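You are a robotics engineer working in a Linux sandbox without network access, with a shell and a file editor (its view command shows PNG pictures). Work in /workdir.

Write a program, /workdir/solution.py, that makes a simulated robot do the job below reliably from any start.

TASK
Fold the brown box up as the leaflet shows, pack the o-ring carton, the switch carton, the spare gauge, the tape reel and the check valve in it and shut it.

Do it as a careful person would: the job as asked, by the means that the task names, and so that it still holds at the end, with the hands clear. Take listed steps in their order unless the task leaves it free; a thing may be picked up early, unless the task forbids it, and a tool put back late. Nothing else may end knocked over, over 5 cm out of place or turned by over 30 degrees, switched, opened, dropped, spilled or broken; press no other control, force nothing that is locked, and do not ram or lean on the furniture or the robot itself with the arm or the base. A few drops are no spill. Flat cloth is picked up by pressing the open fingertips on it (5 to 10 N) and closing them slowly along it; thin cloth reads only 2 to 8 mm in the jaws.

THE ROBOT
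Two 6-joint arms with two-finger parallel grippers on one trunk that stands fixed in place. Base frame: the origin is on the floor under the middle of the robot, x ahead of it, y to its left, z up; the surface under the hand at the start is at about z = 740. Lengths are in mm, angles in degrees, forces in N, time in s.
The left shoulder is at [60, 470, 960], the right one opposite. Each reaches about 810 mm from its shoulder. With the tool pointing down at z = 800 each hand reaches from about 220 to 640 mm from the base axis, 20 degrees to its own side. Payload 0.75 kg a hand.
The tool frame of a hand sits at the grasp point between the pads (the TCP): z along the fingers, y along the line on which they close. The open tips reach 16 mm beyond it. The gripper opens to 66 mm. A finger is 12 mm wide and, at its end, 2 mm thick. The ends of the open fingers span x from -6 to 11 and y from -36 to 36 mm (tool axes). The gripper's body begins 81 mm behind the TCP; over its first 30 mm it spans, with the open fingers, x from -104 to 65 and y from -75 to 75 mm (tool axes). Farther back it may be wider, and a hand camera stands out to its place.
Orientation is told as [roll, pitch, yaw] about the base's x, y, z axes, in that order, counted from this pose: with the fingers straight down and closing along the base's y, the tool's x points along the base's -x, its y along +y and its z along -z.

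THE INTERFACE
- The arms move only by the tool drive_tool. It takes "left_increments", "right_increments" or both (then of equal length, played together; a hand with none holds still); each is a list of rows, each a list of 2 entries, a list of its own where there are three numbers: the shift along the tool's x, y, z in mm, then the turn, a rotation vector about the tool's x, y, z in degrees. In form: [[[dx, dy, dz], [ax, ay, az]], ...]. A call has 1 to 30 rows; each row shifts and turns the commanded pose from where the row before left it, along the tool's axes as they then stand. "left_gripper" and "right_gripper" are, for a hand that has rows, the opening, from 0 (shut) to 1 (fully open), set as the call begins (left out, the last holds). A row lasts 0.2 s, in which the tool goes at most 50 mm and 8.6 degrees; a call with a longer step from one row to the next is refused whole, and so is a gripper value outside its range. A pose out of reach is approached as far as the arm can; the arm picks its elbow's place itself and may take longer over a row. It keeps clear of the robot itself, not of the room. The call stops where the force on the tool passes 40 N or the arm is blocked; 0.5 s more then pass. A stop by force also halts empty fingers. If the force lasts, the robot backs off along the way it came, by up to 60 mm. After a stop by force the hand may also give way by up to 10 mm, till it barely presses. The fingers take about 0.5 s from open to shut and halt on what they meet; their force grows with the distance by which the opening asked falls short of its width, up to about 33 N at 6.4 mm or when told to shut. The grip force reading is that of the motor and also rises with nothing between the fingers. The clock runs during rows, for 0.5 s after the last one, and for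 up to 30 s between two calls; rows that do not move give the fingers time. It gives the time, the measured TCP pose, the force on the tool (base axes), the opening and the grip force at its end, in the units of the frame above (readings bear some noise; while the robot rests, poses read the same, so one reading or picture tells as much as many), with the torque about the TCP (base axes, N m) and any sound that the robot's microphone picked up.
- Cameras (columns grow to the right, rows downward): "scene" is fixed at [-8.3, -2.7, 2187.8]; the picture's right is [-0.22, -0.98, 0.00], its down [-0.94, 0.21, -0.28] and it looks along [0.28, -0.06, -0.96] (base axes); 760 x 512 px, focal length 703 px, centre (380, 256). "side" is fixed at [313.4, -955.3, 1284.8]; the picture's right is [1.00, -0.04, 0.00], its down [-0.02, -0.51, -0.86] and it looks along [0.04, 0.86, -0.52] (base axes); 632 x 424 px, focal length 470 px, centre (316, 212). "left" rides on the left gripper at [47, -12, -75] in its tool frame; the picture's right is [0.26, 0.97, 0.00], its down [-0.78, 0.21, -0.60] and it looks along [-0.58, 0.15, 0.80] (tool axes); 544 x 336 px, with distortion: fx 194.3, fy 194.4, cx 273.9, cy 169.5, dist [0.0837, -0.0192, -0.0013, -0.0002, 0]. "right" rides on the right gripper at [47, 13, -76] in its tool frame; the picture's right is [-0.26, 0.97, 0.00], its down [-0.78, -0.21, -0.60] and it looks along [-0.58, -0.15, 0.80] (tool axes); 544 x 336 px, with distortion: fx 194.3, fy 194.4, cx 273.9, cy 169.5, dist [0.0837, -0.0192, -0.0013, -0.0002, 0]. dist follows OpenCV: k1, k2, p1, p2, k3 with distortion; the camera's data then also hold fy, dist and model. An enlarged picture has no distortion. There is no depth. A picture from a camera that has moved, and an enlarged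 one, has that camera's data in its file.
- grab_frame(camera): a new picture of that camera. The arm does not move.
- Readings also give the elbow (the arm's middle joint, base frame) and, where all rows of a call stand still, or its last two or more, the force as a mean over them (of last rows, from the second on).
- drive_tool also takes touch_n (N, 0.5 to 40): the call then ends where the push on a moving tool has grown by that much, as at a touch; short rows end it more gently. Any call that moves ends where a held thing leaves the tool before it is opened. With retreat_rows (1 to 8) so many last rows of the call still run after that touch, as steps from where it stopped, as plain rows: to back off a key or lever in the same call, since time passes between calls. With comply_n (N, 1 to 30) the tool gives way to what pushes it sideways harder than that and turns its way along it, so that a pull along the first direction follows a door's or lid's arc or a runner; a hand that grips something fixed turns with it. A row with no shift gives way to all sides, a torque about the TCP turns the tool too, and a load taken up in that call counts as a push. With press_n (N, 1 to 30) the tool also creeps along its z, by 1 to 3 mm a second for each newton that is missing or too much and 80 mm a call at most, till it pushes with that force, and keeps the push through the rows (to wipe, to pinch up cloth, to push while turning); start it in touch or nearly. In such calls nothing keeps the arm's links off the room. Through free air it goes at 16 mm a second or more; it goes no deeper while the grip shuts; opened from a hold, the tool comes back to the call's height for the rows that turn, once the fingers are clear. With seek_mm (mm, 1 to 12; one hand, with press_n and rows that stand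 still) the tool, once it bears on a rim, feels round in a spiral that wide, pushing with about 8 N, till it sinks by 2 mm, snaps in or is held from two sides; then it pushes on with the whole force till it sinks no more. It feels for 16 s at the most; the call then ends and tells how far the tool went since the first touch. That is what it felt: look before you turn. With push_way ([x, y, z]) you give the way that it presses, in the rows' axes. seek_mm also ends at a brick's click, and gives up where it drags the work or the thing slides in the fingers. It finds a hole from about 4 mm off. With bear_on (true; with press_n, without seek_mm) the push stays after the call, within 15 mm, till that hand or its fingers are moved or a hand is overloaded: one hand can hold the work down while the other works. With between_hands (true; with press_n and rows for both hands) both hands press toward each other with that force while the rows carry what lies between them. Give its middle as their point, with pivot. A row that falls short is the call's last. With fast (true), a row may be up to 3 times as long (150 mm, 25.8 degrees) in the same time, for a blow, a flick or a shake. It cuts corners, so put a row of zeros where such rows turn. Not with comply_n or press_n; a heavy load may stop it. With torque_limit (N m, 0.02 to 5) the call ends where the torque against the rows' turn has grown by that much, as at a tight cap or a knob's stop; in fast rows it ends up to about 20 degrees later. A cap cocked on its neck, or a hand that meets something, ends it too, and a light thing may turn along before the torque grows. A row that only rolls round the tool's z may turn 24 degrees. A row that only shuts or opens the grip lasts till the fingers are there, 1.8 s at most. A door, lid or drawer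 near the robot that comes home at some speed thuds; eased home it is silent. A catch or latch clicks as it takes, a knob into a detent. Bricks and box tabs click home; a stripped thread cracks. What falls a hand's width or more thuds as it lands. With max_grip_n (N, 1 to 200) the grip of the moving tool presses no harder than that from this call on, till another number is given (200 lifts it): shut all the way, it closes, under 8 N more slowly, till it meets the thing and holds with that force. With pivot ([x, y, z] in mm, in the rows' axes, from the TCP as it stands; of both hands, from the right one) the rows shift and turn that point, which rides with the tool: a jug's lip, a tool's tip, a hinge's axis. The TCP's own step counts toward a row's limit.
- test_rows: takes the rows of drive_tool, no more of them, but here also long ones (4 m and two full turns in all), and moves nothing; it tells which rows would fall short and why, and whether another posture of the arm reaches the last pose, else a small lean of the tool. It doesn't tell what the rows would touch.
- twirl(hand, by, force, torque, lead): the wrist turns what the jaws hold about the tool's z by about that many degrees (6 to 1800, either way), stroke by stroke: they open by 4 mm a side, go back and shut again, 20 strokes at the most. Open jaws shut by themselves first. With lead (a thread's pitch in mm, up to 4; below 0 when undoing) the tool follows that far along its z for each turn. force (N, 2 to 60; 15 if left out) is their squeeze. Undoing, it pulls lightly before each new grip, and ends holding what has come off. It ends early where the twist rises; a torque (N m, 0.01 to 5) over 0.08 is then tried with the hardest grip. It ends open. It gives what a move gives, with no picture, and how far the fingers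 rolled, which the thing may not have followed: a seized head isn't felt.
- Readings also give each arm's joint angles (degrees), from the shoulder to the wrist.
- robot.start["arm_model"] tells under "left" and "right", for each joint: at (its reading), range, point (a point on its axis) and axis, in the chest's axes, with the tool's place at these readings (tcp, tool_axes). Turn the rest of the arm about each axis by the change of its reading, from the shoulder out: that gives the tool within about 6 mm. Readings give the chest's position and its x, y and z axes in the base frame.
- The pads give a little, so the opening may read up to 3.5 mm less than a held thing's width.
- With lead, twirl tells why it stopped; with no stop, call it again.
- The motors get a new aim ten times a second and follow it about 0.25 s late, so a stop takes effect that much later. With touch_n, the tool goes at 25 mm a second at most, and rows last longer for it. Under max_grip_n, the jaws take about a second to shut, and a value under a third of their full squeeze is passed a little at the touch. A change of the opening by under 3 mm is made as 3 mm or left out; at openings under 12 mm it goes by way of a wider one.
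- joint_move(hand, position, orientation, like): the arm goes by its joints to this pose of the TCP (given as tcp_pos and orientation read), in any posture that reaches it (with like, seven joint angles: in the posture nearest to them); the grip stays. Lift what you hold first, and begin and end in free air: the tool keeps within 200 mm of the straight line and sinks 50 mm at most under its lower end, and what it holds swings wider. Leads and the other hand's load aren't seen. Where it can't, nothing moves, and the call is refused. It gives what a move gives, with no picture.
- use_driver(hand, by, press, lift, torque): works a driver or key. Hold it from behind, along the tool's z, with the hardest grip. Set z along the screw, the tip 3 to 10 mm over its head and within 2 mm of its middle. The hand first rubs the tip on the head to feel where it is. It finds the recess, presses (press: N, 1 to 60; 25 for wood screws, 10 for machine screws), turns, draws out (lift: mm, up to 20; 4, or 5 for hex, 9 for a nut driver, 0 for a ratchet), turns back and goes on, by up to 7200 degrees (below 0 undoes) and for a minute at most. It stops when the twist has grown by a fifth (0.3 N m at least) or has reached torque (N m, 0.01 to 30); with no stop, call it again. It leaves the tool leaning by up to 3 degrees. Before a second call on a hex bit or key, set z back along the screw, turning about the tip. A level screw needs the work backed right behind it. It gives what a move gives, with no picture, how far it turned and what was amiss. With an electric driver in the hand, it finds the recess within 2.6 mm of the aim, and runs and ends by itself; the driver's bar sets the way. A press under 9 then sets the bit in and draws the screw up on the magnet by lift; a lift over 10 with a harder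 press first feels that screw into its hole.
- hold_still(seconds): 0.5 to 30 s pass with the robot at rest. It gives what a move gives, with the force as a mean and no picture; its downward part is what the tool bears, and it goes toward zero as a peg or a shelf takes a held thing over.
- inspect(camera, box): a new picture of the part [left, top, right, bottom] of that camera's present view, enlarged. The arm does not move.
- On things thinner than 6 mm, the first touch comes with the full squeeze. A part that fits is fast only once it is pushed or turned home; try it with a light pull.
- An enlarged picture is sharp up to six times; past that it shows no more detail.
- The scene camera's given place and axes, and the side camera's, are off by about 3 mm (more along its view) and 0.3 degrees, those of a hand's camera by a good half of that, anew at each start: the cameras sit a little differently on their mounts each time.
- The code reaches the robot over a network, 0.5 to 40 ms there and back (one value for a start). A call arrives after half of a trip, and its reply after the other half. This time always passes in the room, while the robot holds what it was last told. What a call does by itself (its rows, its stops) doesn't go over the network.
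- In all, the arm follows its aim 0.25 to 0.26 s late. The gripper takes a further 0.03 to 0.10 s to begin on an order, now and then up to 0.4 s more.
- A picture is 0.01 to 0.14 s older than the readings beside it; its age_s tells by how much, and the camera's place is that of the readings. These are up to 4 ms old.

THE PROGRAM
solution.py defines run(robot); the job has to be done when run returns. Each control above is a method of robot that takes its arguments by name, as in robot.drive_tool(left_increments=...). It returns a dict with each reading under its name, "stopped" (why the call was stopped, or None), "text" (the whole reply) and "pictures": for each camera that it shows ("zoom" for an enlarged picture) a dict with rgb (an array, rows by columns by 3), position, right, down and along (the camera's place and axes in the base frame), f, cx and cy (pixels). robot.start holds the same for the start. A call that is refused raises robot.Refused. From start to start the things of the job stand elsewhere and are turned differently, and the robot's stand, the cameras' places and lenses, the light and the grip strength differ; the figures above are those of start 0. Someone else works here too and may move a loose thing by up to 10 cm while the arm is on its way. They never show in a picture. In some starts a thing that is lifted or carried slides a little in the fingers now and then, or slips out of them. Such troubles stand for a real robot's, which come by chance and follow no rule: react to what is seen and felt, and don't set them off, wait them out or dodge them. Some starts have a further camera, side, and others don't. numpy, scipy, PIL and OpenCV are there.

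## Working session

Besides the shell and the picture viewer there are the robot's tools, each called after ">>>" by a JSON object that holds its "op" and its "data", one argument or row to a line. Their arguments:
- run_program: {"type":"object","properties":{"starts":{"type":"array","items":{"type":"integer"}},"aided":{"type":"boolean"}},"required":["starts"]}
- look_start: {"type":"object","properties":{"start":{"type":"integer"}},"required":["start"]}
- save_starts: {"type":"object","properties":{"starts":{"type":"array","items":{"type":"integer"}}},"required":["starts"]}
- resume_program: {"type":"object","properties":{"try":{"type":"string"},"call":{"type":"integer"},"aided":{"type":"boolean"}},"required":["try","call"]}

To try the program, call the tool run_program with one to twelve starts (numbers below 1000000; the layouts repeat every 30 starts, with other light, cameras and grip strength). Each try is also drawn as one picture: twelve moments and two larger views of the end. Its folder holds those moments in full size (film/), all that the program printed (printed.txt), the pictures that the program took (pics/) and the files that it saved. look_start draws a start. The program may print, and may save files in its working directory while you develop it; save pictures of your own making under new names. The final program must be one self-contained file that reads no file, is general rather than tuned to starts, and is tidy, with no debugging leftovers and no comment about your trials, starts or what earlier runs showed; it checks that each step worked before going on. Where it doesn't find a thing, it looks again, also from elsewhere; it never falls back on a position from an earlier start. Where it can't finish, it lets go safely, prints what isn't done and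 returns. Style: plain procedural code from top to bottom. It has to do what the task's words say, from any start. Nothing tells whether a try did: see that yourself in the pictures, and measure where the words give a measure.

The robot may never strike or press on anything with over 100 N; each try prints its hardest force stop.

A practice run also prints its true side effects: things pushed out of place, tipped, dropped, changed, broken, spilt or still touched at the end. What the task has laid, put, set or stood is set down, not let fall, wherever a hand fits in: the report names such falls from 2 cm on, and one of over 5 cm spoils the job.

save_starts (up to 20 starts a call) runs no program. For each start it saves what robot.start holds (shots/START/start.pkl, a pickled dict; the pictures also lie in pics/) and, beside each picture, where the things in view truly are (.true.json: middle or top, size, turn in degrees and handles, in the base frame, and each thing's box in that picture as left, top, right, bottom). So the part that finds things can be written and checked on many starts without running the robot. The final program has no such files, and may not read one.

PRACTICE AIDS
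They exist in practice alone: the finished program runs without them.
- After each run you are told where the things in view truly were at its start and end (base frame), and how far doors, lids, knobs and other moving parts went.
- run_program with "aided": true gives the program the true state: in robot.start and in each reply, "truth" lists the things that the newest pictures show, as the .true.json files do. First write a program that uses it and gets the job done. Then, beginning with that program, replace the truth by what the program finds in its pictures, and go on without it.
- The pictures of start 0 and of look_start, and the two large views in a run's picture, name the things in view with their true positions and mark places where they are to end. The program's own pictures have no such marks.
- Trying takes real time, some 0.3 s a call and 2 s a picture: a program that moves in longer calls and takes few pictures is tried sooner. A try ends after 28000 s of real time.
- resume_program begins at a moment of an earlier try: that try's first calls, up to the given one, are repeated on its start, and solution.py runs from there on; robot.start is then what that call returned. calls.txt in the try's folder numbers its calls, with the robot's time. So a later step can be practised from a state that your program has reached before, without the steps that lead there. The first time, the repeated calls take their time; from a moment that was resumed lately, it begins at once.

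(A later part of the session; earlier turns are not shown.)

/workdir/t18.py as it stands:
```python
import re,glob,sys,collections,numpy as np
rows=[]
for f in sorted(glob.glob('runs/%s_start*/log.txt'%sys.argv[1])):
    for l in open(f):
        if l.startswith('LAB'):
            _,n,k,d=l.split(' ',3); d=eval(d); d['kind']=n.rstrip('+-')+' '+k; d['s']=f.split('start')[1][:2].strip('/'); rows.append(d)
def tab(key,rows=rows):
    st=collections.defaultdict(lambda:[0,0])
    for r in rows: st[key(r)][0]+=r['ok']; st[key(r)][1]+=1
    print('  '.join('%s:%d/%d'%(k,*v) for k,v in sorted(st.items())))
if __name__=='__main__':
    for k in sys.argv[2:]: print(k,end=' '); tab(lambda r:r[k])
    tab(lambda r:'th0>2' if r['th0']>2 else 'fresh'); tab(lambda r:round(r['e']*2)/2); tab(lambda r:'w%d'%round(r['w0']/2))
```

>>> {"op": "run_program", "data": {
  "starts": [0,3,5,6,7,8,9,12,14,15,16,17],
  "aided": true
}}

```text
start 0: the program ran to its end; ended at 513 s after 254 calls; force stops 2, the hardest at 45 N; side effects: none; picture: runs/065_start0/film.png
truly, at the start (base frame, mm): brown box middle [333.0, 23.0, 741.0], turned -176.0 degrees; o-ring carton middle [360.0, 293.0, 750.0], turned -36.0 degrees; brown box inside top [334.0, 21.0, 743.0], turned -176.0 degrees; switch carton middle [650.0, -234.0, 750.0], turned 8.0 degrees; spare gauge middle [391.0, -499.0, 751.0], turned -63.0 degrees; tape reel middle [291.0, 381.0, 748.0], turned -154.0 degrees; check valve middle [244.0, -366.0, 750.0], turned -82.0 degrees; brown box lid middle [349.0, -198.0, 741.0], turned to 0.0 degrees (shut 90.0, open 0.0); brown box back wall middle [342.0, -90.0, 741.0], turned to -0.0 degrees (shut 90.0, open 0.0); brown box right lid wing middle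 [232.0, -210.0, 741.0], turned to 0.0 degrees (shut 90.0, open 0.0); brown box right back ear middle [214.0, -98.0, 741.0], turned to 0.0 degrees (shut 90.0, open 0.0); brown box right side middle [206.0, 14.0, 741.0], turned to 0.0 degrees (shut 90.0, open 0.0); brown box front wall middle [325.0, 136.0, 741.0], turned to -0.0 degrees (shut 90.0, open 0.0); brown box right front ear middle [198.0, 126.0, 741.0], turned to -0.0 degrees (shut 90.0, open 0.0); brown box wall top middle [323.0, 166.0, 741.0], turned to -0.0 degrees (shut 90.0, open 0.0); brown box lid flap middle [357.0, -301.0, 741.0], turned to 0.0 degrees (shut 90.0, open 0.0)
truly, at the end (base frame, mm): brown box middle [431.0, 87.0, 741.0], turned 174.0 degrees; o-ring carton middle [420.0, 420.0, 750.0], turned -7.0 degrees; brown box inside top [430.0, 85.0, 743.0], turned 174.0 degrees; switch carton middle [650.0, -234.0, 750.0], turned 8.0 degrees; spare gauge middle [391.0, -499.0, 751.0], turned -63.0 degrees; tape reel middle [291.0, 381.0, 748.0], turned -154.0 degrees; check valve middle [509.0, -440.0, 750.0], turned -176.0 degrees; brown box inner wall middle [448.0, 259.0, 742.0], turned to -0.1 degrees (shut 90.0, open 0.0); brown box lid flap middle [398.0, -236.0, 742.0], turned to 0.3 degrees (shut 90.0, open 0.0)
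truly, parts that move: brown box lid turns from 90 (shut) to 0 (open) degrees: 0 at the start, -0.1 to 0.2 on the way, -0 at the end; brown box back wall turns from 90 (shut) to 0 (open) degrees: -0 at the start, -0.3 to 0.1 on the way, 0 at the end; brown box right lid wing turns from 90 (shut) to 0 (open) degrees: 0 at the start, 0 to 0.3 on the way, 0.3 at the end; brown box right back ear turns from 90 (shut) to 0 (open) degrees: 0 at the start, 0 to 0.7 on the way, 0.6 at the end; brown box right side turns from 90 (shut) to 0 (open) degrees: 0 at the start, 0 to 36.4 on the way, 9.5 at the end; brown box front wall turns from 90 (shut) to 0 (open) degrees: -0 at the start, -0.1 to 0.6 on the way, 0.6 at the end; brown box right front ear turns from 90 (shut) to 0 (open) degrees: -0 at the start, -0 to 0.5 on the way, 0.4 at the end; brown box wall top turns from 90 (shut) to 0 (open) degrees: -0 at the start, -0 to 0.4 on the way, 0.2 at the end

start 3: the program ran to its end; ended at 536 s after 266 calls; force stops 1, the hardest at 40 N; side effects: none; picture: runs/065_start3/film.png
truly, at the start (base frame, mm): brown box middle [438.0, 29.0, 741.0], turned 164.0 degrees; o-ring carton middle [306.0, 309.0, 750.0], turned -158.0 degrees; brown box inside top [438.0, 27.0, 743.0], turned 164.0 degrees; switch carton middle [652.0, -272.0, 750.0], turned -115.0 degrees; spare gauge middle [365.0, -387.0, 751.0], turned 84.0 degrees; tape reel middle [466.0, 343.0, 748.0], turned 149.0 degrees; check valve middle [530.0, -437.0, 750.0], turned 14.0 degrees; brown box right side middle [315.0, 65.0, 741.0], turned to 0.0 degrees (shut 90.0, open 0.0); brown box right front ear middle [347.0, 173.0, 741.0], turned to -0.0 degrees (shut 90.0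, open 0.0); brown box front wall middle [470.0, 138.0, 741.0], turned to -0.0 degrees (shut 90.0, open 0.0); brown box wall top middle [478.0, 166.0, 741.0], turned to -0.0 degrees (shut 90.0, open 0.0); brown box right back ear middle [284.0, -43.0, 741.0], turned to 0.0 degrees (shut 90.0, open 0.0); brown box right lid wing middle [263.0, -154.0, 741.0], turned to 0.0 degrees (shut 90.0, open 0.0); brown box inner wall middle [486.0, 195.0, 741.0], turned to -0.0 degrees (shut 90.0, open 0.0); brown box lid middle [376.0, -183.0, 741.0], turned to 0.0 degrees (shut 90.0, open 0.0); brown box back wall middle [407.0, -80.0, 741.0], turned to -0.0 degrees (shut 90.0, open 0.0)
truly, at the end (base frame, mm): brown box middle [433.0, 86.0, 741.0], turned 179.0 degrees; o-ring carton middle [458.0, 522.0, 750.0], turned 7.0 degrees; brown box inside top [433.0, 84.0, 743.0], turned 179.0 degrees; switch carton middle [652.0, -272.0, 750.0], turned -115.0 degrees; spare gauge middle [415.0, -440.0, 751.0], turned 94.0 degrees; tape reel middle [431.0, 422.0, 748.0], turned 136.0 degrees; check valve middle [530.0, -437.0, 750.0], turned 14.0 degrees; brown box inner wall middle [437.0, 258.0, 742.0], turned to -0.0 degrees (shut 90.0, open 0.0); brown box lid flap middle [424.0, -239.0, 742.0], turned to 0.3 degrees (shut 90.0, open 0.0)
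truly, parts that move: brown box right side turns from 90 (shut) to 0 (open) degrees: 0 at the start, 0 to 18.9 on the way, 6.6 at the end; brown box right front ear turns from 90 (shut) to 0 (open) degrees: -0 at the start, -0 to 0.4 on the way, 0.4 at the end; brown box front wall turns from 90 (shut) to 0 (open) degrees: -0 at the start, -0 to 0.5 on the way, 0.2 at the end; brown box wall top turns from 90 (shut) to 0 (open) degrees: -0 at the start, -0 to 0.2 on the way, 0.2 at the end; brown box right back ear turns from 90 (shut) to 0 (open) degrees: 0 at the start, 0 to 0.6 on the way, 0.6 at the end; brown box right lid wing turns from 90 (shut) to 0 (open) degrees: 0 at the start, 0 to 0.2 on the way, 0.2 at the end; brown box inner wall turns from 90 (shut) to 0 (open) degrees: -0 at the start, -0 to -0 on the way, -0 at the end; brown box lid turns from 90 (shut) to 0 (open) degrees: 0 at the start, -0.1 to 0.8 on the way, 0 at the end

start 5: the program ran to its end; ended at 549 s after 266 calls; force stops 4, the hardest at 44 N; side effects: none; picture: runs/065_start5/film.png
truly, at the start (base frame, mm): brown box middle [423.0, -63.0, 741.0], turned -19.0 degrees; o-ring carton middle [353.0, 339.0, 750.0], turned 172.0 degrees; brown box inside top [424.0, -62.0, 743.0], turned -19.0 degrees; switch carton middle [357.0, -520.0, 750.0], turned 43.0 degrees; spare gauge middle [403.0, -343.0, 751.0], turned 48.0 degrees; tape reel middle [445.0, 494.0, 748.0], turned -100.0 degrees; check valve middle [541.0, -499.0, 750.0], turned 151.0 degrees; brown box left side middle [302.0, -21.0, 741.0], turned to 0.0 degrees (shut 90.0, open 0.0); brown box left back ear middle [339.0, 85.0, 741.0], turned to 0.0 degrees (shut 90.0, open 0.0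); brown box wall top middle [376.0, -198.0, 741.0], turned to -0.0 degrees (shut 90.0, open 0.0); brown box inner wall middle [366.0, -226.0, 741.0], turned to -0.0 degrees (shut 90.0, open 0.0); brown box front wall middle [386.0, -170.0, 741.0], turned to -0.0 degrees (shut 90.0, open 0.0); brown box left front ear middle [265.0, -127.0, 741.0], turned to -0.0 degrees (shut 90.0, open 0.0); brown box back wall middle [460.0, 44.0, 741.0], turned to -0.0 degrees (shut 90.0, open 0.0); brown box right front ear middle [507.0, -211.0, 741.0], turned to -0.0 degrees (shut 90.0, open 0.0); brown box left lid wing middle [386.0, 188.0, 741.0], turned to 0.0 degrees (shut 90.0, open 0.0)
truly, at the end (base frame, mm): brown box middle [388.0, -27.0, 742.0], turned 1.0 degrees; o-ring carton middle [518.0, 414.0, 750.0], turned 173.0 degrees; brown box inside top [388.0, -26.0, 743.0], turned 1.0 degrees; switch carton middle [357.0, -520.0, 750.0], turned 43.0 degrees; spare gauge middle [430.0, -428.0, 751.0], turned 95.0 degrees; tape reel middle [445.0, 494.0, 748.0], turned -100.0 degrees; check valve middle [541.0, -499.0, 750.0], turned 151.0 degrees; brown box lid flap middle [383.0, 296.0, 749.0], turned to 19.7 degrees (shut 90.0, open 0.0)
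truly, parts that move: brown box left side turns from 90 (shut) to 0 (open) degrees: 0 at the start, 0 to 27.1 on the way, 11.6 at the end; brown box left back ear turns from 90 (shut) to 0 (open) degrees: 0 at the start, 0 to 0.2 on the way, 0.1 at the end; brown box wall top turns from 90 (shut) to 0 (open) degrees: -0 at the start, -0 to 0.2 on the way, 0.2 at the end; brown box inner wall turns from 90 (shut) to 0 (open) degrees: -0 at the start, -0 to -0 on the way, -0 at the end; brown box front wall turns from 90 (shut) to 0 (open) degrees: -0 at the start, -0.1 to 0.4 on the way, 0 at the end; brown box left front ear turns from 90 (shut) to 0 (open) degrees: -0 at the start, -0 to 0.1 on the way, 0.1 at the end; brown box back wall turns from 90 (shut) to 0 (open) degrees: -0 at the start, -0.2 to 0.1 on the way, -0 at the end; brown box right front ear turns from 90 (shut) to 0 (open) degrees: -0 at the start, -0 to 0.2 on the way, 0.2 at the end

start 6: the program ran to its end; ended at 507 s after 244 calls; force stops 0; side effects: none; picture: runs/065_start6/film.png
truly, at the start (base frame, mm): brown box middle [478.0, 175.0, 741.0], turned 162.0 degrees; o-ring carton middle [478.0, 546.0, 750.0], turned 173.0 degrees; brown box inside top [478.0, 173.0, 743.0], turned 162.0 degrees; switch carton middle [387.0, -246.0, 750.0], turned 1.0 degrees; spare gauge middle [619.0, -233.0, 751.0], turned 85.0 degrees; tape reel middle [406.0, 445.0, 748.0], turned 146.0 degrees; check valve middle [468.0, -281.0, 750.0], turned -45.0 degrees; brown box lid middle [412.0, -36.0, 741.0], turned to 0.0 degrees (shut 90.0, open 0.0); brown box lid flap middle [380.0, -135.0, 741.0], turned to 0.0 degrees (shut 90.0, open 0.0); brown box right lid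 wing middle [298.0, -4.0, 741.0], turned to 0.0 degrees (shut 90.0, open 0.0); brown box back wall middle [444.0, 67.0, 741.0], turned to -0.0 degrees (shut 90.0, open 0.0); brown box right side middle [356.0, 214.0, 741.0], turned to 0.0 degrees (shut 90.0, open 0.0); brown box left lid wing middle [523.0, -75.0, 741.0], turned to 0.0 degrees (shut 90.0, open 0.0); brown box right back ear middle [322.0, 106.0, 741.0], turned to 0.0 degrees (shut 90.0, open 0.0); brown box right front ear middle [390.0, 321.0, 741.0], turned to -0.0 degrees (shut 90.0, open 0.0); brown box left back ear middle [566.0, 29.0, 741.0], turned to 0.0 degrees (shut 90.0, open 0.0)
truly, at the end (base frame, mm): brown box middle [485.0, 90.0, 742.0], turned 178.0 degrees; o-ring carton middle [478.0, 546.0, 750.0], turned 173.0 degrees; brown box inside top [485.0, 88.0, 743.0], turned 178.0 degrees; switch carton middle [403.0, -495.0, 750.0], turned -4.0 degrees; spare gauge middle [589.0, -371.0, 751.0], turned 99.0 degrees; tape reel middle [406.0, 445.0, 748.0], turned 146.0 degrees; check valve middle [493.0, -435.0, 750.0], turned -175.0 degrees
truly, parts that move: brown box lid turns from 90 (shut) to 0 (open) degrees: 0 at the start, 0 to 0.2 on the way, 0 at the end; brown box lid flap turns from 90 (shut) to 0 (open) degrees: 0 at the start, 0 to 0.3 on the way, 0.3 at the end; brown box right lid wing turns from 90 (shut) to 0 (open) degrees: 0 at the start, 0 to 43.2 on the way, 17.8 at the end; brown box back wall turns from 90 (shut) to 0 (open) degrees: -0 at the start, -0.2 to -0 on the way, -0 at the end; brown box right side turns from 90 (shut) to 0 (open) degrees: 0 at the start, 0 to 21.7 on the way, 6.9 at the end; brown box left lid wing turns from 90 (shut) to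 0 (open) degrees: 0 at the start, 0 to 11.4 on the way, 3.7 at the end; brown box right back ear turns from 90 (shut) to 0 (open) degrees: 0 at the start, 0 to 0.1 on the way, 0.1 at the end; brown box right front ear turns from 90 (shut) to 0 (open) degrees: -0 at the start, -0 to 0.1 on the way, 0.1 at the end

start 7: the program ran to its end; ended at 503 s after 250 calls; force stops 3, the hardest at 42 N; side effects: none; picture: runs/065_start7/film.png
truly, at the start (base frame, mm): brown box middle [440.0, -68.0, 741.0], turned -3.0 degrees; o-ring carton middle [449.0, 460.0, 750.0], turned -163.0 degrees; brown box inside top [440.0, -66.0, 743.0], turned -3.0 degrees; switch carton middle [427.0, -452.0, 750.0], turned -115.0 degrees; spare gauge middle [295.0, -337.0, 751.0], turned 46.0 degrees; tape reel middle [330.0, 330.0, 748.0], turned 68.0 degrees; check valve middle [662.0, -264.0, 750.0], turned 117.0 degrees; brown box inner wall middle [432.0, -240.0, 741.0], turned to -0.0 degrees (shut 90.0, open 0.0); brown box wall top middle [433.0, -211.0, 741.0], turned to -0.0 degrees (shut 90.0, open 0.0); brown box front wall middle [435.0, -181.0, 741.0], turned to -0.0 degrees (shut 90.0, open 0.0); brown box left front ear middle [307.0, -174.0, 741.0], turned to -0.0 degrees (shut 90.0, open 0.0); brown box left back ear middle [318.0, 51.0, 741.0], turned to 0.0 degrees (shut 90.0, open 0.0); brown box left lid wing middle [334.0, 163.0, 741.0], turned to 0.0 degrees (shut 90.0, open 0.0); brown box right front ear middle [563.0, -187.0, 741.0], turned to -0.0 degrees (shut 90.0, open 0.0); brown box left side middle [312.0, -61.0, 741.0], turned to 0.0 degrees (shut 90.0, open 0.0); brown box back wall middle [446.0, 45.0, 741.0],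 turned to -0.0 degrees (shut 90.0, open 0.0)
truly, at the end (base frame, mm): brown box middle [394.0, -35.0, 742.0], turned 2.0 degrees; o-ring carton middle [449.0, 460.0, 750.0], turned -163.0 degrees; brown box inside top [394.0, -33.0, 743.0], turned 2.0 degrees; switch carton middle [427.0, -452.0, 750.0], turned -115.0 degrees; spare gauge middle [531.0, -415.0, 751.0], turned 95.0 degrees; tape reel middle [420.0, 565.0, 748.0], turned 81.0 degrees; check valve middle [662.0, -264.0, 750.0], turned 117.0 degrees; brown box lid flap middle [385.0, 290.0, 746.0], turned to 12.3 degrees (shut 90.0, open 0.0)
truly, parts that move: brown box inner wall turns from 90 (shut) to 0 (open) degrees: -0 at the start, -0.1 to -0 on the way, -0.1 at the end; brown box wall top turns from 90 (shut) to 0 (open) degrees: -0 at the start, -0 to 0.4 on the way, 0.3 at the end; brown box front wall turns from 90 (shut) to 0 (open) degrees: -0 at the start, -0 to 0.9 on the way, 0 at the end; brown box left front ear turns from 90 (shut) to 0 (open) degrees: -0 at the start, -0 to 0.4 on the way, 0.2 at the end; brown box left back ear turns from 90 (shut) to 0 (open) degrees: 0 at the start, 0 to 0.2 on the way, 0.2 at the end; brown box left lid wing turns from 90 (shut) to 0 (open) degrees: 0 at the start, 0 to 17.8 on the way, 5.6 at the end; brown box right front ear turns from 90 (shut) to 0 (open) degrees: -0 at the start, -0 to 0.5 on the way, 0.3 at the end; brown box left side turns from 90 (shut) to 0 (open) degrees: 0 at the start, 0 to 16.3 on the way, 2.9 at the end

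start 8: the program ran to its end; ended at 501 s after 249 calls; force stops 2, the hardest at 45 N; side effects: none; picture: runs/065_start8/film.png
truly, at the start (base frame, mm): brown box middle [410.0, 28.0, 741.0], turned -167.0 degrees; o-ring carton middle [480.0, 500.0, 750.0], turned -36.0 degrees; brown box inside top [411.0, 27.0, 743.0], turned -167.0 degrees; switch carton middle [404.0, -388.0, 750.0], turned -22.0 degrees; spare gauge middle [311.0, -356.0, 751.0], turned -140.0 degrees; tape reel middle [558.0, 318.0, 748.0], turned -5.0 degrees; check valve middle [713.0, -228.0, 750.0], turned 176.0 degrees; brown box right lid wing middle [347.0, -217.0, 741.0], turned to 0.0 degrees (shut 90.0, open 0.0); brown box lid middle [460.0, -187.0, 741.0], turned to 0.0 degrees (shut 90.0, open 0.0); brown box front wall middle [385.0, 139.0, 741.0], turned to -0.0 degrees (shut 90.0, open 0.0); brown box right back ear middle [311.0, -110.0, 741.0], turned to 0.0 degrees (shut 90.0, open 0.0); brown box wall top middle [378.0, 168.0, 741.0], turned to -0.0 degrees (shut 90.0, open 0.0); brown box right front ear middle [260.0, 109.0, 741.0], turned to -0.0 degrees (shut 90.0, open 0.0); brown box inner wall middle [371.0, 196.0, 741.0], turned to -0.0 degrees (shut 90.0, open 0.0); brown box back wall middle [436.0, -82.0, 741.0], turned to -0.0 degrees (shut 90.0, open 0.0); brown box lid flap middle [484.0, -288.0, 741.0], turned to 0.0 degrees (shut 90.0, open 0.0)
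truly, at the end (base frame, mm): brown box middle [375.0, 25.0, 742.0], turned -177.0 degrees; o-ring carton middle [480.0, 500.0, 750.0], turned -36.0 degrees; brown box inside top [375.0, 23.0, 743.0], turned -177.0 degrees; switch carton middle [433.0, -439.0, 750.0], turned 4.0 degrees; spare gauge middle [534.0, -502.0, 751.0], turned 84.0 degrees; tape reel middle [560.0, 393.0, 748.0], turned -16.0 degrees; check valve middle [713.0, -228.0, 750.0], turned 176.0 degrees; brown box lid flap middle [393.0, -298.0, 750.0], turned to 21.8 degrees (shut 90.0, open 0.0)
truly, parts that move: brown box right lid wing turns from 90 (shut) to 0 (open) degrees: 0 at the start, 0 to 18.6 on the way, 7.1 at the end; brown box lid turns from 90 (shut) to 0 (open) degrees: 0 at the start, -0.1 to 0.2 on the way, 0 at the end; brown box front wall turns from 90 (shut) to 0 (open) degrees: -0 at the start, -0.1 to 0.7 on the way, 0 at the end; brown box right back ear turns from 90 (shut) to 0 (open) degrees: 0 at the start, 0 to 0 on the way, 0 at the end; brown box wall top turns from 90 (shut) to 0 (open) degrees: -0 at the start, -0 to 0.4 on the way, 0.3 at the end; brown box right front ear turns from 90 (shut) to 0 (open) degrees: -0 at the start, -0 to 0.1 on the way, 0.1 at the end; brown box inner wall turns from 90 (shut) to 0 (open) degrees: -0 at the start, -0 to -0 on the way, -0 at the end; brown box back wall turns from 90 (shut) to 0 (open) degrees: -0 at the start, -0.3 to 0.2 on the way, -0 at the end

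start 9: the program ran to its end; ended at 518 s after 256 calls; force stops 0; side effects: none; picture: runs/065_start9/film.png
truly, at the start (base frame, mm): brown box middle [455.0, 93.0, 741.0], turned -174.0 degrees; o-ring carton middle [475.0, 353.0, 750.0], turned 171.0 degrees; brown box inside top [455.0, 91.0, 743.0], turned -174.0 degrees; switch carton middle [387.0, -437.0, 750.0], turned -147.0 degrees; spare gauge middle [469.0, -393.0, 751.0], turned -13.0 degrees; tape reel middle [580.0, 349.0, 748.0], turned 136.0 degrees; check valve middle [364.0, -351.0, 750.0], turned 31.0 degrees; brown box right lid wing middle [359.0, -142.0, 741.0], turned to 0.0 degrees (shut 90.0, open 0.0); brown box right back ear middle [338.0, -32.0, 741.0], turned to 0.0 degrees (shut 90.0, open 0.0); brown box lid middle [476.0, -128.0, 741.0], turned to 0.0 degrees (shut 90.0, open 0.0); brown box right side middle [327.0, 80.0, 741.0], turned to 0.0 degrees (shut 90.0, open 0.0); brown box right front ear middle [317.0, 192.0, 741.0], turned to -0.0 degrees (shut 90.0, open 0.0); brown box back wall middle [466.0, -20.0, 741.0], turned to -0.0 degrees (shut 90.0, open 0.0); brown box lid flap middle [486.0, -231.0, 741.0], turned to 0.0 degrees (shut 90.0, open 0.0); brown box front wall middle [444.0, 205.0, 741.0], turned to -0.0 degrees (shut 90.0, open 0.0); brown box wall top middle [441.0, 235.0, 741.0], turned to -0.0 degrees (shut 90.0, open 0.0)
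truly, at the end (base frame, mm): brown box middle [514.0, 90.0, 742.0], turned 178.0 degrees; o-ring carton middle [460.0, 424.0, 750.0], turned 173.0 degrees; brown box inside top [514.0, 89.0, 743.0], turned 178.0 degrees; switch carton middle [387.0, -437.0, 750.0], turned -147.0 degrees; spare gauge middle [505.0, -437.0, 751.0], turned 91.0 degrees; tape reel middle [487.0, 523.0, 748.0], turned 142.0 degrees; check valve middle [433.0, -539.0, 750.0], turned -11.0 degrees
truly, parts that move: brown box right lid wing turns from 90 (shut) to 0 (open) degrees: 0 at the start, 0 to 47.7 on the way, 19.5 at the end; brown box right back ear turns from 90 (shut) to 0 (open) degrees: 0 at the start, 0 to 0.2 on the way, 0.2 at the end; brown box lid turns from 90 (shut) to 0 (open) degrees: 0 at the start, -2.6 to 0.2 on the way, 0.1 at the end; brown box right side turns from 90 (shut) to 0 (open) degrees: 0 at the start, 0 to 45.7 on the way, 17.5 at the end; brown box right front ear turns from 90 (shut) to 0 (open) degrees: -0 at the start, -0.1 to 0.7 on the way, 0.7 at the end; brown box back wall turns from 90 (shut) to 0 (open) degrees: -0 at the start, -1.7 to 0.1 on the way, -0.1 at the end; brown box lid flap turns from 90 (shut) to 0 (open) degrees: 0 at the start, 0 to 1.4 on the way, 1.4 at the end; brown box front wall turns from 90 (shut) to 0 (open) degrees: -0 at the start, -0 to 1.1 on the way, 0.6 at the end

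start 12: the program ran to its end; ended at 465 s after 224 calls; force stops 3, the hardest at 43 N; side effects: none; picture: runs/065_start12/film.png
truly, at the start (base frame, mm): brown box middle [495.0, 30.0, 741.0], turned 170.0 degrees; o-ring carton middle [350.0, 401.0, 750.0], turned 172.0 degrees; brown box inside top [495.0, 29.0, 743.0], turned 170.0 degrees; switch carton middle [598.0, -351.0, 750.0], turned -37.0 degrees; spare gauge middle [474.0, -434.0, 751.0], turned -38.0 degrees; tape reel middle [613.0, 315.0, 748.0], turned 31.0 degrees; check valve middle [344.0, -350.0, 750.0], turned -15.0 degrees; brown box right front ear middle [389.0, 164.0, 741.0], turned to -0.0 degrees (shut 90.0, open 0.0); brown box right side middle [369.0, 53.0, 741.0], turned to 0.0 degrees (shut 90.0, open 0.0); brown box front wall middle [515.0, 142.0, 741.0], turned to -0.0 degrees (shut 90.0, open 0.0); brown box wall top middle [520.0, 171.0, 741.0], turned to -0.0 degrees (shut 90.0, open 0.0); brown box right lid wing middle [340.0, -170.0, 741.0], turned to 0.0 degrees (shut 90.0, open 0.0); brown box inner wall middle [525.0, 200.0, 741.0], turned to -0.0 degrees (shut 90.0, open 0.0); brown box lid middle [456.0, -187.0, 741.0], turned to 0.0 degrees (shut 90.0, open 0.0); brown box lid flap middle [438.0, -289.0, 741.0], turned to 0.0 degrees (shut 90.0, open 0.0); brown box right back ear middle [349.0, -58.0, 741.0], turned to 0.0 degrees (shut 90.0, open 0.0)
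truly, at the end (base frame, mm): brown box middle [371.0, 34.0, 741.0], turned -178.0 degrees; o-ring carton middle [350.0, 401.0, 750.0], turned 172.0 degrees; brown box inside top [371.0, 32.0, 743.0], turned -178.0 degrees; switch carton middle [598.0, -351.0, 750.0], turned -37.0 degrees; spare gauge middle [474.0, -434.0, 751.0], turned -38.0 degrees; tape reel middle [613.0, 315.0, 748.0], turned 31.0 degrees; check valve middle [368.0, -440.0, 750.0], turned -175.0 degrees; brown box lid flap middle [385.0, -289.0, 749.0], turned to 19.2 degrees (shut 90.0, open 0.0)
truly, parts that move: brown box right front ear turns from 90 (shut) to 0 (open) degrees: -0 at the start, -0 to 0.2 on the way, 0.2 at the end; brown box right side turns from 90 (shut) to 0 (open) degrees: 0 at the start, 0 to 19 on the way, 5.2 at the end; brown box front wall turns from 90 (shut) to 0 (open) degrees: -0 at the start, -0.1 to 0.5 on the way, 0 at the end; brown box wall top turns from 90 (shut) to 0 (open) degrees: -0 at the start, -0 to 0.2 on the way, 0.2 at the end; brown box right lid wing turns from 90 (shut) to 0 (open) degrees: 0 at the start, 0 to 46.5 on the way, 18 at the end; brown box inner wall turns from 90 (shut) to 0 (open) degrees: -0 at the start, -0 to 0.1 on the way, 0 at the end; brown box lid turns from 90 (shut) to 0 (open) degrees: 0 at the start, -0.2 to 0.2 on the way, -0 at the end; brown box lid flap turns from 90 (shut) to 0 (open) degrees: 0 at the start, 0 to 48.5 on the way, 19.2 at the end

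start 14: the program ran to its end; ended at 463 s after 223 calls; force stops 1, the hardest at 43 N; side effects: none; picture: runs/065_start14/film.png
truly, at the start (base frame, mm): brown box middle [425.0, 56.0, 741.0], turned -167.0 degrees; o-ring carton middle [334.0, 381.0, 750.0], turned 83.0 degrees; brown box inside top [426.0, 54.0, 743.0], turned -167.0 degrees; switch carton middle [413.0, -352.0, 750.0], turned 163.0 degrees; spare gauge middle [401.0, -489.0, 751.0], turned 113.0 degrees; tape reel middle [522.0, 297.0, 748.0], turned -85.0 degrees; check valve middle [643.0, -396.0, 750.0], turned 115.0 degrees; brown box right lid wing middle [363.0, -190.0, 741.0], turned to 0.0 degrees (shut 90.0, open 0.0); brown box lid middle [476.0, -159.0, 741.0], turned to 0.0 degrees (shut 90.0, open 0.0); brown box right back ear middle [327.0, -83.0, 741.0], turned to 0.0 degrees (shut 90.0, open 0.0); brown box lid flap middle [500.0, -260.0, 741.0], turned to 0.0 degrees (shut 90.0, open 0.0); brown box right side middle [301.0, 26.0, 741.0], turned to 0.0 degrees (shut 90.0, open 0.0); brown box right front ear middle [275.0, 136.0, 741.0], turned to -0.0 degrees (shut 90.0, open 0.0); brown box front wall middle [399.0, 166.0, 741.0], turned to -0.0 degrees (shut 90.0, open 0.0); brown box wall top middle [392.0, 195.0, 741.0], turned to -0.0 degrees (shut 90.0, open 0.0); brown box back wall middle [452.0, -54.0, 741.0], turned to -0.0 degrees (shut 90.0, open 0.0)
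truly, at the end (base frame, mm): brown box middle [408.0, 26.0, 742.0], turned 177.0 degrees; o-ring carton middle [334.0, 381.0, 750.0], turned 83.0 degrees; brown box inside top [408.0, 25.0, 743.0], turned 177.0 degrees; switch carton middle [487.0, -441.0, 750.0], turned 4.0 degrees; spare gauge middle [401.0, -489.0, 751.0], turned 113.0 degrees; tape reel middle [460.0, 420.0, 748.0], turned -92.0 degrees; check valve middle [643.0, -396.0, 750.0], turned 115.0 degrees; brown box lid flap middle [390.0, -297.0, 748.0], turned to 17.6 degrees (shut 90.0, open 0.0)
truly, parts that move: brown box right lid wing turns from 90 (shut) to 0 (open) degrees: 0 at the start, 0 to 38.5 on the way, 13.6 at the end; brown box lid turns from 90 (shut) to 0 (open) degrees: 0 at the start, -0.1 to 0.2 on the way, 0 at the end; brown box right back ear turns from 90 (shut) to 0 (open) degrees: 0 at the start, 0 to 0.1 on the way, 0.1 at the end; brown box lid flap turns from 90 (shut) to 0 (open) degrees: 0 at the start, 0 to 42.5 on the way, 17.6 at the end; brown box right side turns from 90 (shut) to 0 (open) degrees: 0 at the start, 0 to 47.6 on the way, 19.6 at the end; brown box right front ear turns from 90 (shut) to 0 (open) degrees: -0 at the start, -0 to -0 on the way, 0 at the end; brown box front wall turns from 90 (shut) to 0 (open) degrees: -0 at the start, -0 to 0.4 on the way, 0 at the end; brown box wall top turns from 90 (shut) to 0 (open) degrees: -0 at the start, -0 to 0.4 on the way, 0.4 at the end

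start 15: the program ran to its end; ended at 563 s after 273 calls; force stops 1, the hardest at 40 N; side effects: none; picture: runs/065_start15/film.png
truly, at the start (base frame, mm): brown box middle [436.0, 50.0, 741.0], turned -164.0 degrees; o-ring carton middle [418.0, 339.0, 750.0], turned -26.0 degrees; brown box inside top [437.0, 48.0, 743.0], turned -164.0 degrees; switch carton middle [499.0, -368.0, 750.0], turned -102.0 degrees; spare gauge middle [678.0, -350.0, 751.0], turned 139.0 degrees; tape reel middle [594.0, 458.0, 748.0], turned 134.0 degrees; check valve middle [396.0, -369.0, 750.0], turned -95.0 degrees; brown box right front ear middle [282.0, 122.0, 741.0], turned to -0.0 degrees (shut 90.0, open 0.0); brown box front wall middle [405.0, 159.0, 741.0], turned to -0.0 degrees (shut 90.0, open 0.0); brown box right side middle [313.0, 14.0, 741.0], turned to 0.0 degrees (shut 90.0, open 0.0); brown box wall top middle [396.0, 187.0, 741.0], turned to -0.0 degrees (shut 90.0, open 0.0); brown box inner wall middle [388.0, 216.0, 741.0], turned to -0.0 degrees (shut 90.0, open 0.0); brown box right back ear middle [345.0, -94.0, 741.0], turned to 0.0 degrees (shut 90.0, open 0.0); brown box right lid wing middle [387.0, -199.0, 741.0], turned to 0.0 degrees (shut 90.0, open 0.0); brown box left front ear middle [528.0, 194.0, 741.0], turned to -0.0 degrees (shut 90.0, open 0.0); brown box back wall middle [468.0, -59.0, 741.0], turned to -0.0 degrees (shut 90.0, open 0.0)
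truly, at the end (base frame, mm): brown box middle [387.0, 34.0, 741.0], turned -178.0 degrees; o-ring carton middle [433.0, 419.0, 750.0], turned -8.0 degrees; brown box inside top [387.0, 32.0, 743.0], turned -178.0 degrees; switch carton middle [485.0, -443.0, 750.0], turned 3.0 degrees; spare gauge middle [678.0, -350.0, 751.0], turned 139.0 degrees; tape reel middle [594.0, 458.0, 748.0], turned 134.0 degrees; check valve middle [394.0, -502.0, 750.0], turned -6.0 degrees; brown box lid flap middle [397.0, -289.0, 750.0], turned to 21.3 degrees (shut 90.0, open 0.0)
truly, parts that move: brown box right front ear turns from 90 (shut) to 0 (open) degrees: -0 at the start, -0 to 0.1 on the way, 0.1 at the end; brown box front wall turns from 90 (shut) to 0 (open) degrees: -0 at the start, -0 to 0.6 on the way, 0 at the end; brown box right side turns from 90 (shut) to 0 (open) degrees: 0 at the start, 0 to 19.7 on the way, 7.2 at the end; brown box wall top turns from 90 (shut) to 0 (open) degrees: -0 at the start, -0 to 0.2 on the way, 0.2 at the end; brown box inner wall turns from 90 (shut) to 0 (open) degrees: -0 at the start, -0 to -0 on the way, -0 at the end; brown box right back ear turns from 90 (shut) to 0 (open) degrees: 0 at the start, 0 to 0 on the way, -0 at the end; brown box right lid wing turns from 90 (shut) to 0 (open) degrees: 0 at the start, 0 to 41.4 on the way, 15.1 at the end; brown box left front ear turns from 90 (shut) to 0 (open) degrees: -0 at the start, -0 to 0.1 on the way, 0.1 at the end

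start 16: the program ran to its end; ended at 442 s after 219 calls; force stops 2, the hardest at 42 N; side effects: none; picture: runs/065_start16/film.png
truly, at the start (base frame, mm): brown box middle [432.0, 35.0, 741.0], turned -172.0 degrees; o-ring carton middle [339.0, 341.0, 750.0], turned 13.0 degrees; brown box inside top [432.0, 33.0, 743.0], turned -172.0 degrees; switch carton middle [340.0, -332.0, 750.0], turned 62.0 degrees; spare gauge middle [685.0, -246.0, 751.0], turned -37.0 degrees; tape reel middle [454.0, 391.0, 748.0], turned -179.0 degrees; check valve middle [429.0, -425.0, 750.0], turned 33.0 degrees; brown box right front ear middle [289.0, 128.0, 741.0], turned to -0.0 degrees (shut 90.0, open 0.0); brown box front wall middle [415.0, 147.0, 741.0], turned to -0.0 degrees (shut 90.0, open 0.0); brown box wall top middle [411.0, 177.0, 741.0], turned to -0.0 degrees (shut 90.0, open 0.0); brown box inner wall middle [407.0, 206.0, 741.0], turned to -0.0 degrees (shut 90.0, open 0.0); brown box right side middle [305.0, 17.0, 741.0], turned to 0.0 degrees (shut 90.0, open 0.0); brown box lid flap middle [479.0, -286.0, 741.0], turned to 0.0 degrees (shut 90.0, open 0.0); brown box right lid wing middle [348.0, -204.0, 741.0], turned to 0.0 degrees (shut 90.0, open 0.0); brown box lid middle [464.0, -184.0, 741.0], turned to 0.0 degrees (shut 90.0, open 0.0); brown box left front ear middle [542.0, 165.0, 741.0], turned to -0.0 degrees (shut 90.0, open 0.0)
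truly, at the end (base frame, mm): brown box middle [410.0, 32.0, 742.0], turned 175.0 degrees; o-ring carton middle [437.0, 500.0, 750.0], turned 3.0 degrees; brown box inside top [410.0, 30.0, 743.0], turned 175.0 degrees; switch carton middle [430.0, -541.0, 750.0], turned -11.0 degrees; spare gauge middle [685.0, -246.0, 751.0], turned -37.0 degrees; tape reel middle [454.0, 391.0, 748.0], turned -179.0 degrees; check valve middle [429.0, -425.0, 750.0], turned 33.0 degrees; brown box lid flap middle [380.0, -290.0, 748.0], turned to 17.6 degrees (shut 90.0, open 0.0)
truly, parts that move: brown box right front ear turns from 90 (shut) to 0 (open) degrees: -0 at the start, -0 to -0 on the way, 0 at the end; brown box front wall turns from 90 (shut) to 0 (open) degrees: -0 at the start, -0 to 0.7 on the way, 0 at the end; brown box wall top turns from 90 (shut) to 0 (open) degrees: -0 at the start, -0 to 0.4 on the way, 0.2 at the end; brown box inner wall turns from 90 (shut) to 0 (open) degrees: -0 at the start, -0 to -0 on the way, -0 at the end; brown box right side turns from 90 (shut) to 0 (open) degrees: 0 at the start, 0 to 41 on the way, 15.6 at the end; brown box lid flap turns from 90 (shut) to 0 (open) degrees: 0 at the start, 0 to 42.5 on the way, 17.6 at the end; brown box right lid wing turns from 90 (shut) to 0 (open) degrees: 0 at the start, 0 to 19.6 on the way, 6.2 at the end; brown box lid turns from 90 (shut) to 0 (open) degrees: 0 at the start, -0.1 to 0.1 on the way, -0 at the end

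start 17: the program ran to its end; ended at 513 s after 247 calls; force stops 0; side effects: none; picture: runs/065_start17/film.png
truly, at the start (base frame, mm): brown box middle [480.0, 164.0, 741.0], turned 179.0 degrees; o-ring carton middle [484.0, 454.0, 750.0], turned -102.0 degrees; brown box inside top [480.0, 162.0, 743.0], turned 179.0 degrees; switch carton middle [330.0, -224.0, 750.0], turned 94.0 degrees; spare gauge middle [416.0, -424.0, 751.0], turned 128.0 degrees; tape reel middle [566.0, 473.0, 748.0], turned -101.0 degrees; check valve middle [666.0, -177.0, 750.0], turned -5.0 degrees; brown box right lid wing middle [356.0, -57.0, 741.0], turned to 0.0 degrees (shut 90.0, open 0.0); brown box right back ear middle [349.0, 55.0, 741.0], turned to 0.0 degrees (shut 90.0, open 0.0); brown box wall top middle [484.0, 307.0, 741.0], turned to -0.0 degrees (shut 90.0, open 0.0); brown box inner wall middle [484.0, 337.0, 741.0], turned to -0.0 degrees (shut 90.0, open 0.0); brown box right front ear middle [355.0, 280.0, 741.0], turned to -0.0 degrees (shut 90.0, open 0.0); brown box front wall middle [483.0, 277.0, 741.0], turned to -0.0 degrees (shut 90.0, open 0.0); brown box lid middle [474.0, -57.0, 741.0], turned to 0.0 degrees (shut 90.0, open 0.0); brown box right side middle [352.0, 167.0, 741.0], turned to 0.0 degrees (shut 90.0, open 0.0); brown box lid flap middle [471.0, -161.0, 741.0], turned to 0.0 degrees (shut 90.0, open 0.0)
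truly, at the end (base frame, mm): brown box middle [368.0, 35.0, 742.0], turned -177.0 degrees; o-ring carton middle [484.0, 454.0, 750.0], turned -102.0 degrees; brown box inside top [368.0, 33.0, 743.0], turned -177.0 degrees; switch carton middle [515.0, -419.0, 750.0], turned 6.0 degrees; spare gauge middle [416.0, -424.0, 751.0], turned 128.0 degrees; tape reel middle [566.0, 473.0, 748.0], turned -101.0 degrees; check valve middle [666.0, -177.0, 750.0], turned -5.0 degrees; brown box lid flap middle [386.0, -288.0, 750.0], turned to 21.4 degrees (shut 90.0, open 0.0)
truly, parts that move: brown box right lid wing turns from 90 (shut) to 0 (open) degrees: 0 at the start, 0 to 37.9 on the way, 13.8 at the end; brown box right back ear turns from 90 (shut) to 0 (open) degrees: 0 at the start, 0 to 0 on the way, 0 at the end; brown box wall top turns from 90 (shut) to 0 (open) degrees: -0 at the start, -0 to 0.2 on the way, 0.1 at the end; brown box inner wall turns from 90 (shut) to 0 (open) degrees: -0 at the start, -0 to -0 on the way, -0 at the end; brown box right front ear turns from 90 (shut) to 0 (open) degrees: -0 at the start, -0 to 0.1 on the way, 0.1 at the end; brown box front wall turns from 90 (shut) to 0 (open) degrees: -0 at the start, -0 to 0.5 on the way, 0 at the end; brown box lid turns from 90 (shut) to 0 (open) degrees: 0 at the start, -0.1 to 0.2 on the way, -0 at the end; brown box right side turns from 90 (shut) to 0 (open) degrees: 0 at the start, 0 to 29 on the way, 8.6 at the end
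```

```bash
cd /workdir; ls; ls runs | tail -15; python3 t18.py 065 kind P G H loop
```

```text
box.py
boxpose.json
calres.pkl
core.py
dev.py
find.py
geo_fit.py
idfit.py
lab.py
lib.py
lid.py
main.py
mont.py
o1.txt
o2.txt
ops.py
ops_pinch_old.py
ops_sweep_old.py
pack.py
pics
plan.py
runs
see.py
shots
solution.py
start0
t1.py
t10.py
t11.py
t12.py
t13.py
t14.py
t15.py
t16.py
t17.py
t18.py
t19.py
t2.py
t3.py
t4.py
t5.py
t6.py
t7.py
t8.py
t9.py
tools.py
v
064_start6
064_start7
064_start8
065_start0
065_start12
065_start14
065_start15
065_start16
065_start17
065_start3
065_start5
065_start6
065_start7
065_start8
065_start9
kind flap far:6/6  side far:5/20  side near:3/8  wing far:0/12  wing near:4/4
P 22:13/33  30:5/17
G 14:13/28  18:5/22
H 0:5/23  4:13/27
loop 0:9/29  1:9/21
fresh:17/49  th0>2:1/1
-0.5:0/3  0.0:15/34  0.5:3/13
w-1:8/22  w-2:5/14  w-3:4/7  w-4:1/1  w-5:0/1  w-6:0/1  w0:0/4
```

```bash
cd /workdir; cat lab.py; cat t18.py
```

```text
def lab_pinch(name,P,G,H,loop):
    cost,(hand,*way)=plan_pinch(name); a=7
    W=WIDTH[name]; span=min(66,W+a+5); flat=-np.degrees(3/(W+a))
    fix=np.eye(3)
    def at(angle,width,push,h=0):
        p,R,_=pinch_pose(name,*way,angle,width); tip=pinch_pose(name,*way,angle,0)[0]
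        return tip+fix@(p-tip),fix@R,-push*UP-h*crease(name)[1]
    def rolled():
        y=where(hand)[1][:,1]; o=crease(name)[1]; y=y*np.sign(y@o); return np.degrees(np.arcsin(y[2]))
    def state(tag,x):
        th=true_angles().get(name,0); ph=rolled(); w=opening(hand); d=np.radians(th-ph); f=np.radians(ph)
        ae=(w-W*np.cos(d)+1.5*np.sin(f))/np.cos(f)
        p,R=where(hand); point,out,up,along=crease(name); tip=p-R[:,1]*np.sign(R[:,1]@out)*w/2
        G0=pinch_pose(name,*way,x,0)[1]; err=np.degrees(rotvec(G0.T@R)); b=TR['brown box']
        return '%s ph%.1f th%.1f w%.1f g%.1f a%.1f ov%.1f sl%.1f tw%.1f tip(%.1f,%.1f) F%s box%.1f'%(tag,ph,th,w,S.reply[hand+'_grasp_force'],ae,W*np.sin(d)-ae*np.sin(f)-1.5*np.cos(f),err[1],err[2],(tip-point)@out,tip[2]-TABLE,np.round(S.reply[hand+'_contact_force']).astype(int),(np.array(b['centre'])-box_point(0,0))@out)
    go({hand:(*raised(at(flat,span,0),30)[:2],span)})
    look_close(hand,low=name)
    move(hand,raised(at(flat,span,0),6),pace=8); settle(hand)
    th0=true_angles().get(name,0); cmd=flat-.2; es=[]
    move(hand,at(cmd,span,0),at(cmd,span,16),pace=4)
    for _ in range(3):
        e=rolled()-flat; es.append(e)
        if e<0.45: break
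        cmd-=e; move(hand,at(cmd,span,16))
    move(hand,grip=25,wait=5,max_grip_n=11); width=opening(hand); e=rolled()-flat
    print('   ',state('shut',flat)); top=0
    if width>W-6:
        push=min(P,49-S.reply[hand+'_contact_force'][2])
        for x in (2,9,17,26,35,44):
            move(hand,at(x,width-x/12,push*(1-0.3*(x/46)**3),H),pace=8,wait=0,max_grip_n=G if x>2 else 11)
            print('   ',state('r%d'%x,x)); top=max(top,true_angles().get(name,0))
            if opening(hand)<W-12: break
            push=min(P,push+33-S.reply[hand+'_contact_force'][2])
            if loop: fix=turn(np.degrees(rotvec(pinch_pose(name,*way,x,0)[1]@where(hand)[1].T)),.8)@fix
    ok=opening(hand)>W-12; w=opening(hand); fix=np.eye(3)
    p=S.arm[hand].goal[0]
    move(hand,(p+3*UP,None,REST),grip=min(66,opening(hand)+10),pace=6,wait=1)
    move(hand,raised(at(15,66,0),12),raised(at(5,66,0),60),grip=66,pace=12,wait=0)
    th=true_angles().get(name,0)
    print('LAB',name,'near' if name[-1] in '+-' and name==pair(name[:-1])[1] else 'far',dict(P=P,G=G,H=H,loop=loop,way=[hand]+way,th0=round(th0,1),es=[round(float(x),1) for x in es],e=round(float(e),1),w0=round(width-W-a,1),ok=int(ok),w=round(w-W,1),top=top,th=round(th,1)))
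    S.box[name]=th
    return ok
def lab(robot):
    import traceback
    S.reply=robot.start; note_mounts(robot.start); heard(robot.start); begin(Counted(robot))
    rng=np.random.default_rng(int(abs(robot.start['left_tcp_pos'][0])*10))
    try:
        calibrate(); clear_table()
        for name in (pair('wing')[0],pair('side')[0],pair('side')[1],pair('wing')[1],'flap'):
            for k in range(4):
                if S.reply['time_s']>500: return
                bring(station(name),lambda:plan_pinch(name))
                par=(int(rng.choice([22,30])),int(rng.choice([14,18])),int(rng.choice([0,4])),int(rng.choice([0,1])))
                ok=attempt(lab_pinch,name,*par); look_over()
                if ok or true_angles().get(name,0)>2: break
    except Exception as e: print(traceback.format_exc(limit=-3)); print('FAILED',e)
import re,glob,sys,collections,numpy as np
rows=[]
for f in sorted(glob.glob('runs/%s_start*/log.txt'%sys.argv[1])):
    for l in open(f):
        if l.startswith('LAB'):
            _,n,k,d=l.split(' ',3); d=eval(d); d['kind']=n.rstrip('+-')+' '+k; d['s']=f.split('start')[1][:2].strip('/'); rows.append(d)
def tab(key,rows=rows):
    st=collections.defaultdict(lambda:[0,0])
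    for r in rows: st[key(r)][0]+=r['ok']; st[key(r)][1]+=1
    print('  '.join('%s:%d/%d'%(k,*v) for k,v in sorted(st.items())))
if __name__=='__main__':
    for k in sys.argv[2:]: print(k,end=' '); tab(lambda r:r[k])
    tab(lambda r:'th0>2' if r['th0']>2 else 'fresh'); tab(lambda r:round(r['e']*2)/2); tab(lambda r:'w%d'%round(r['w0']/2))
```

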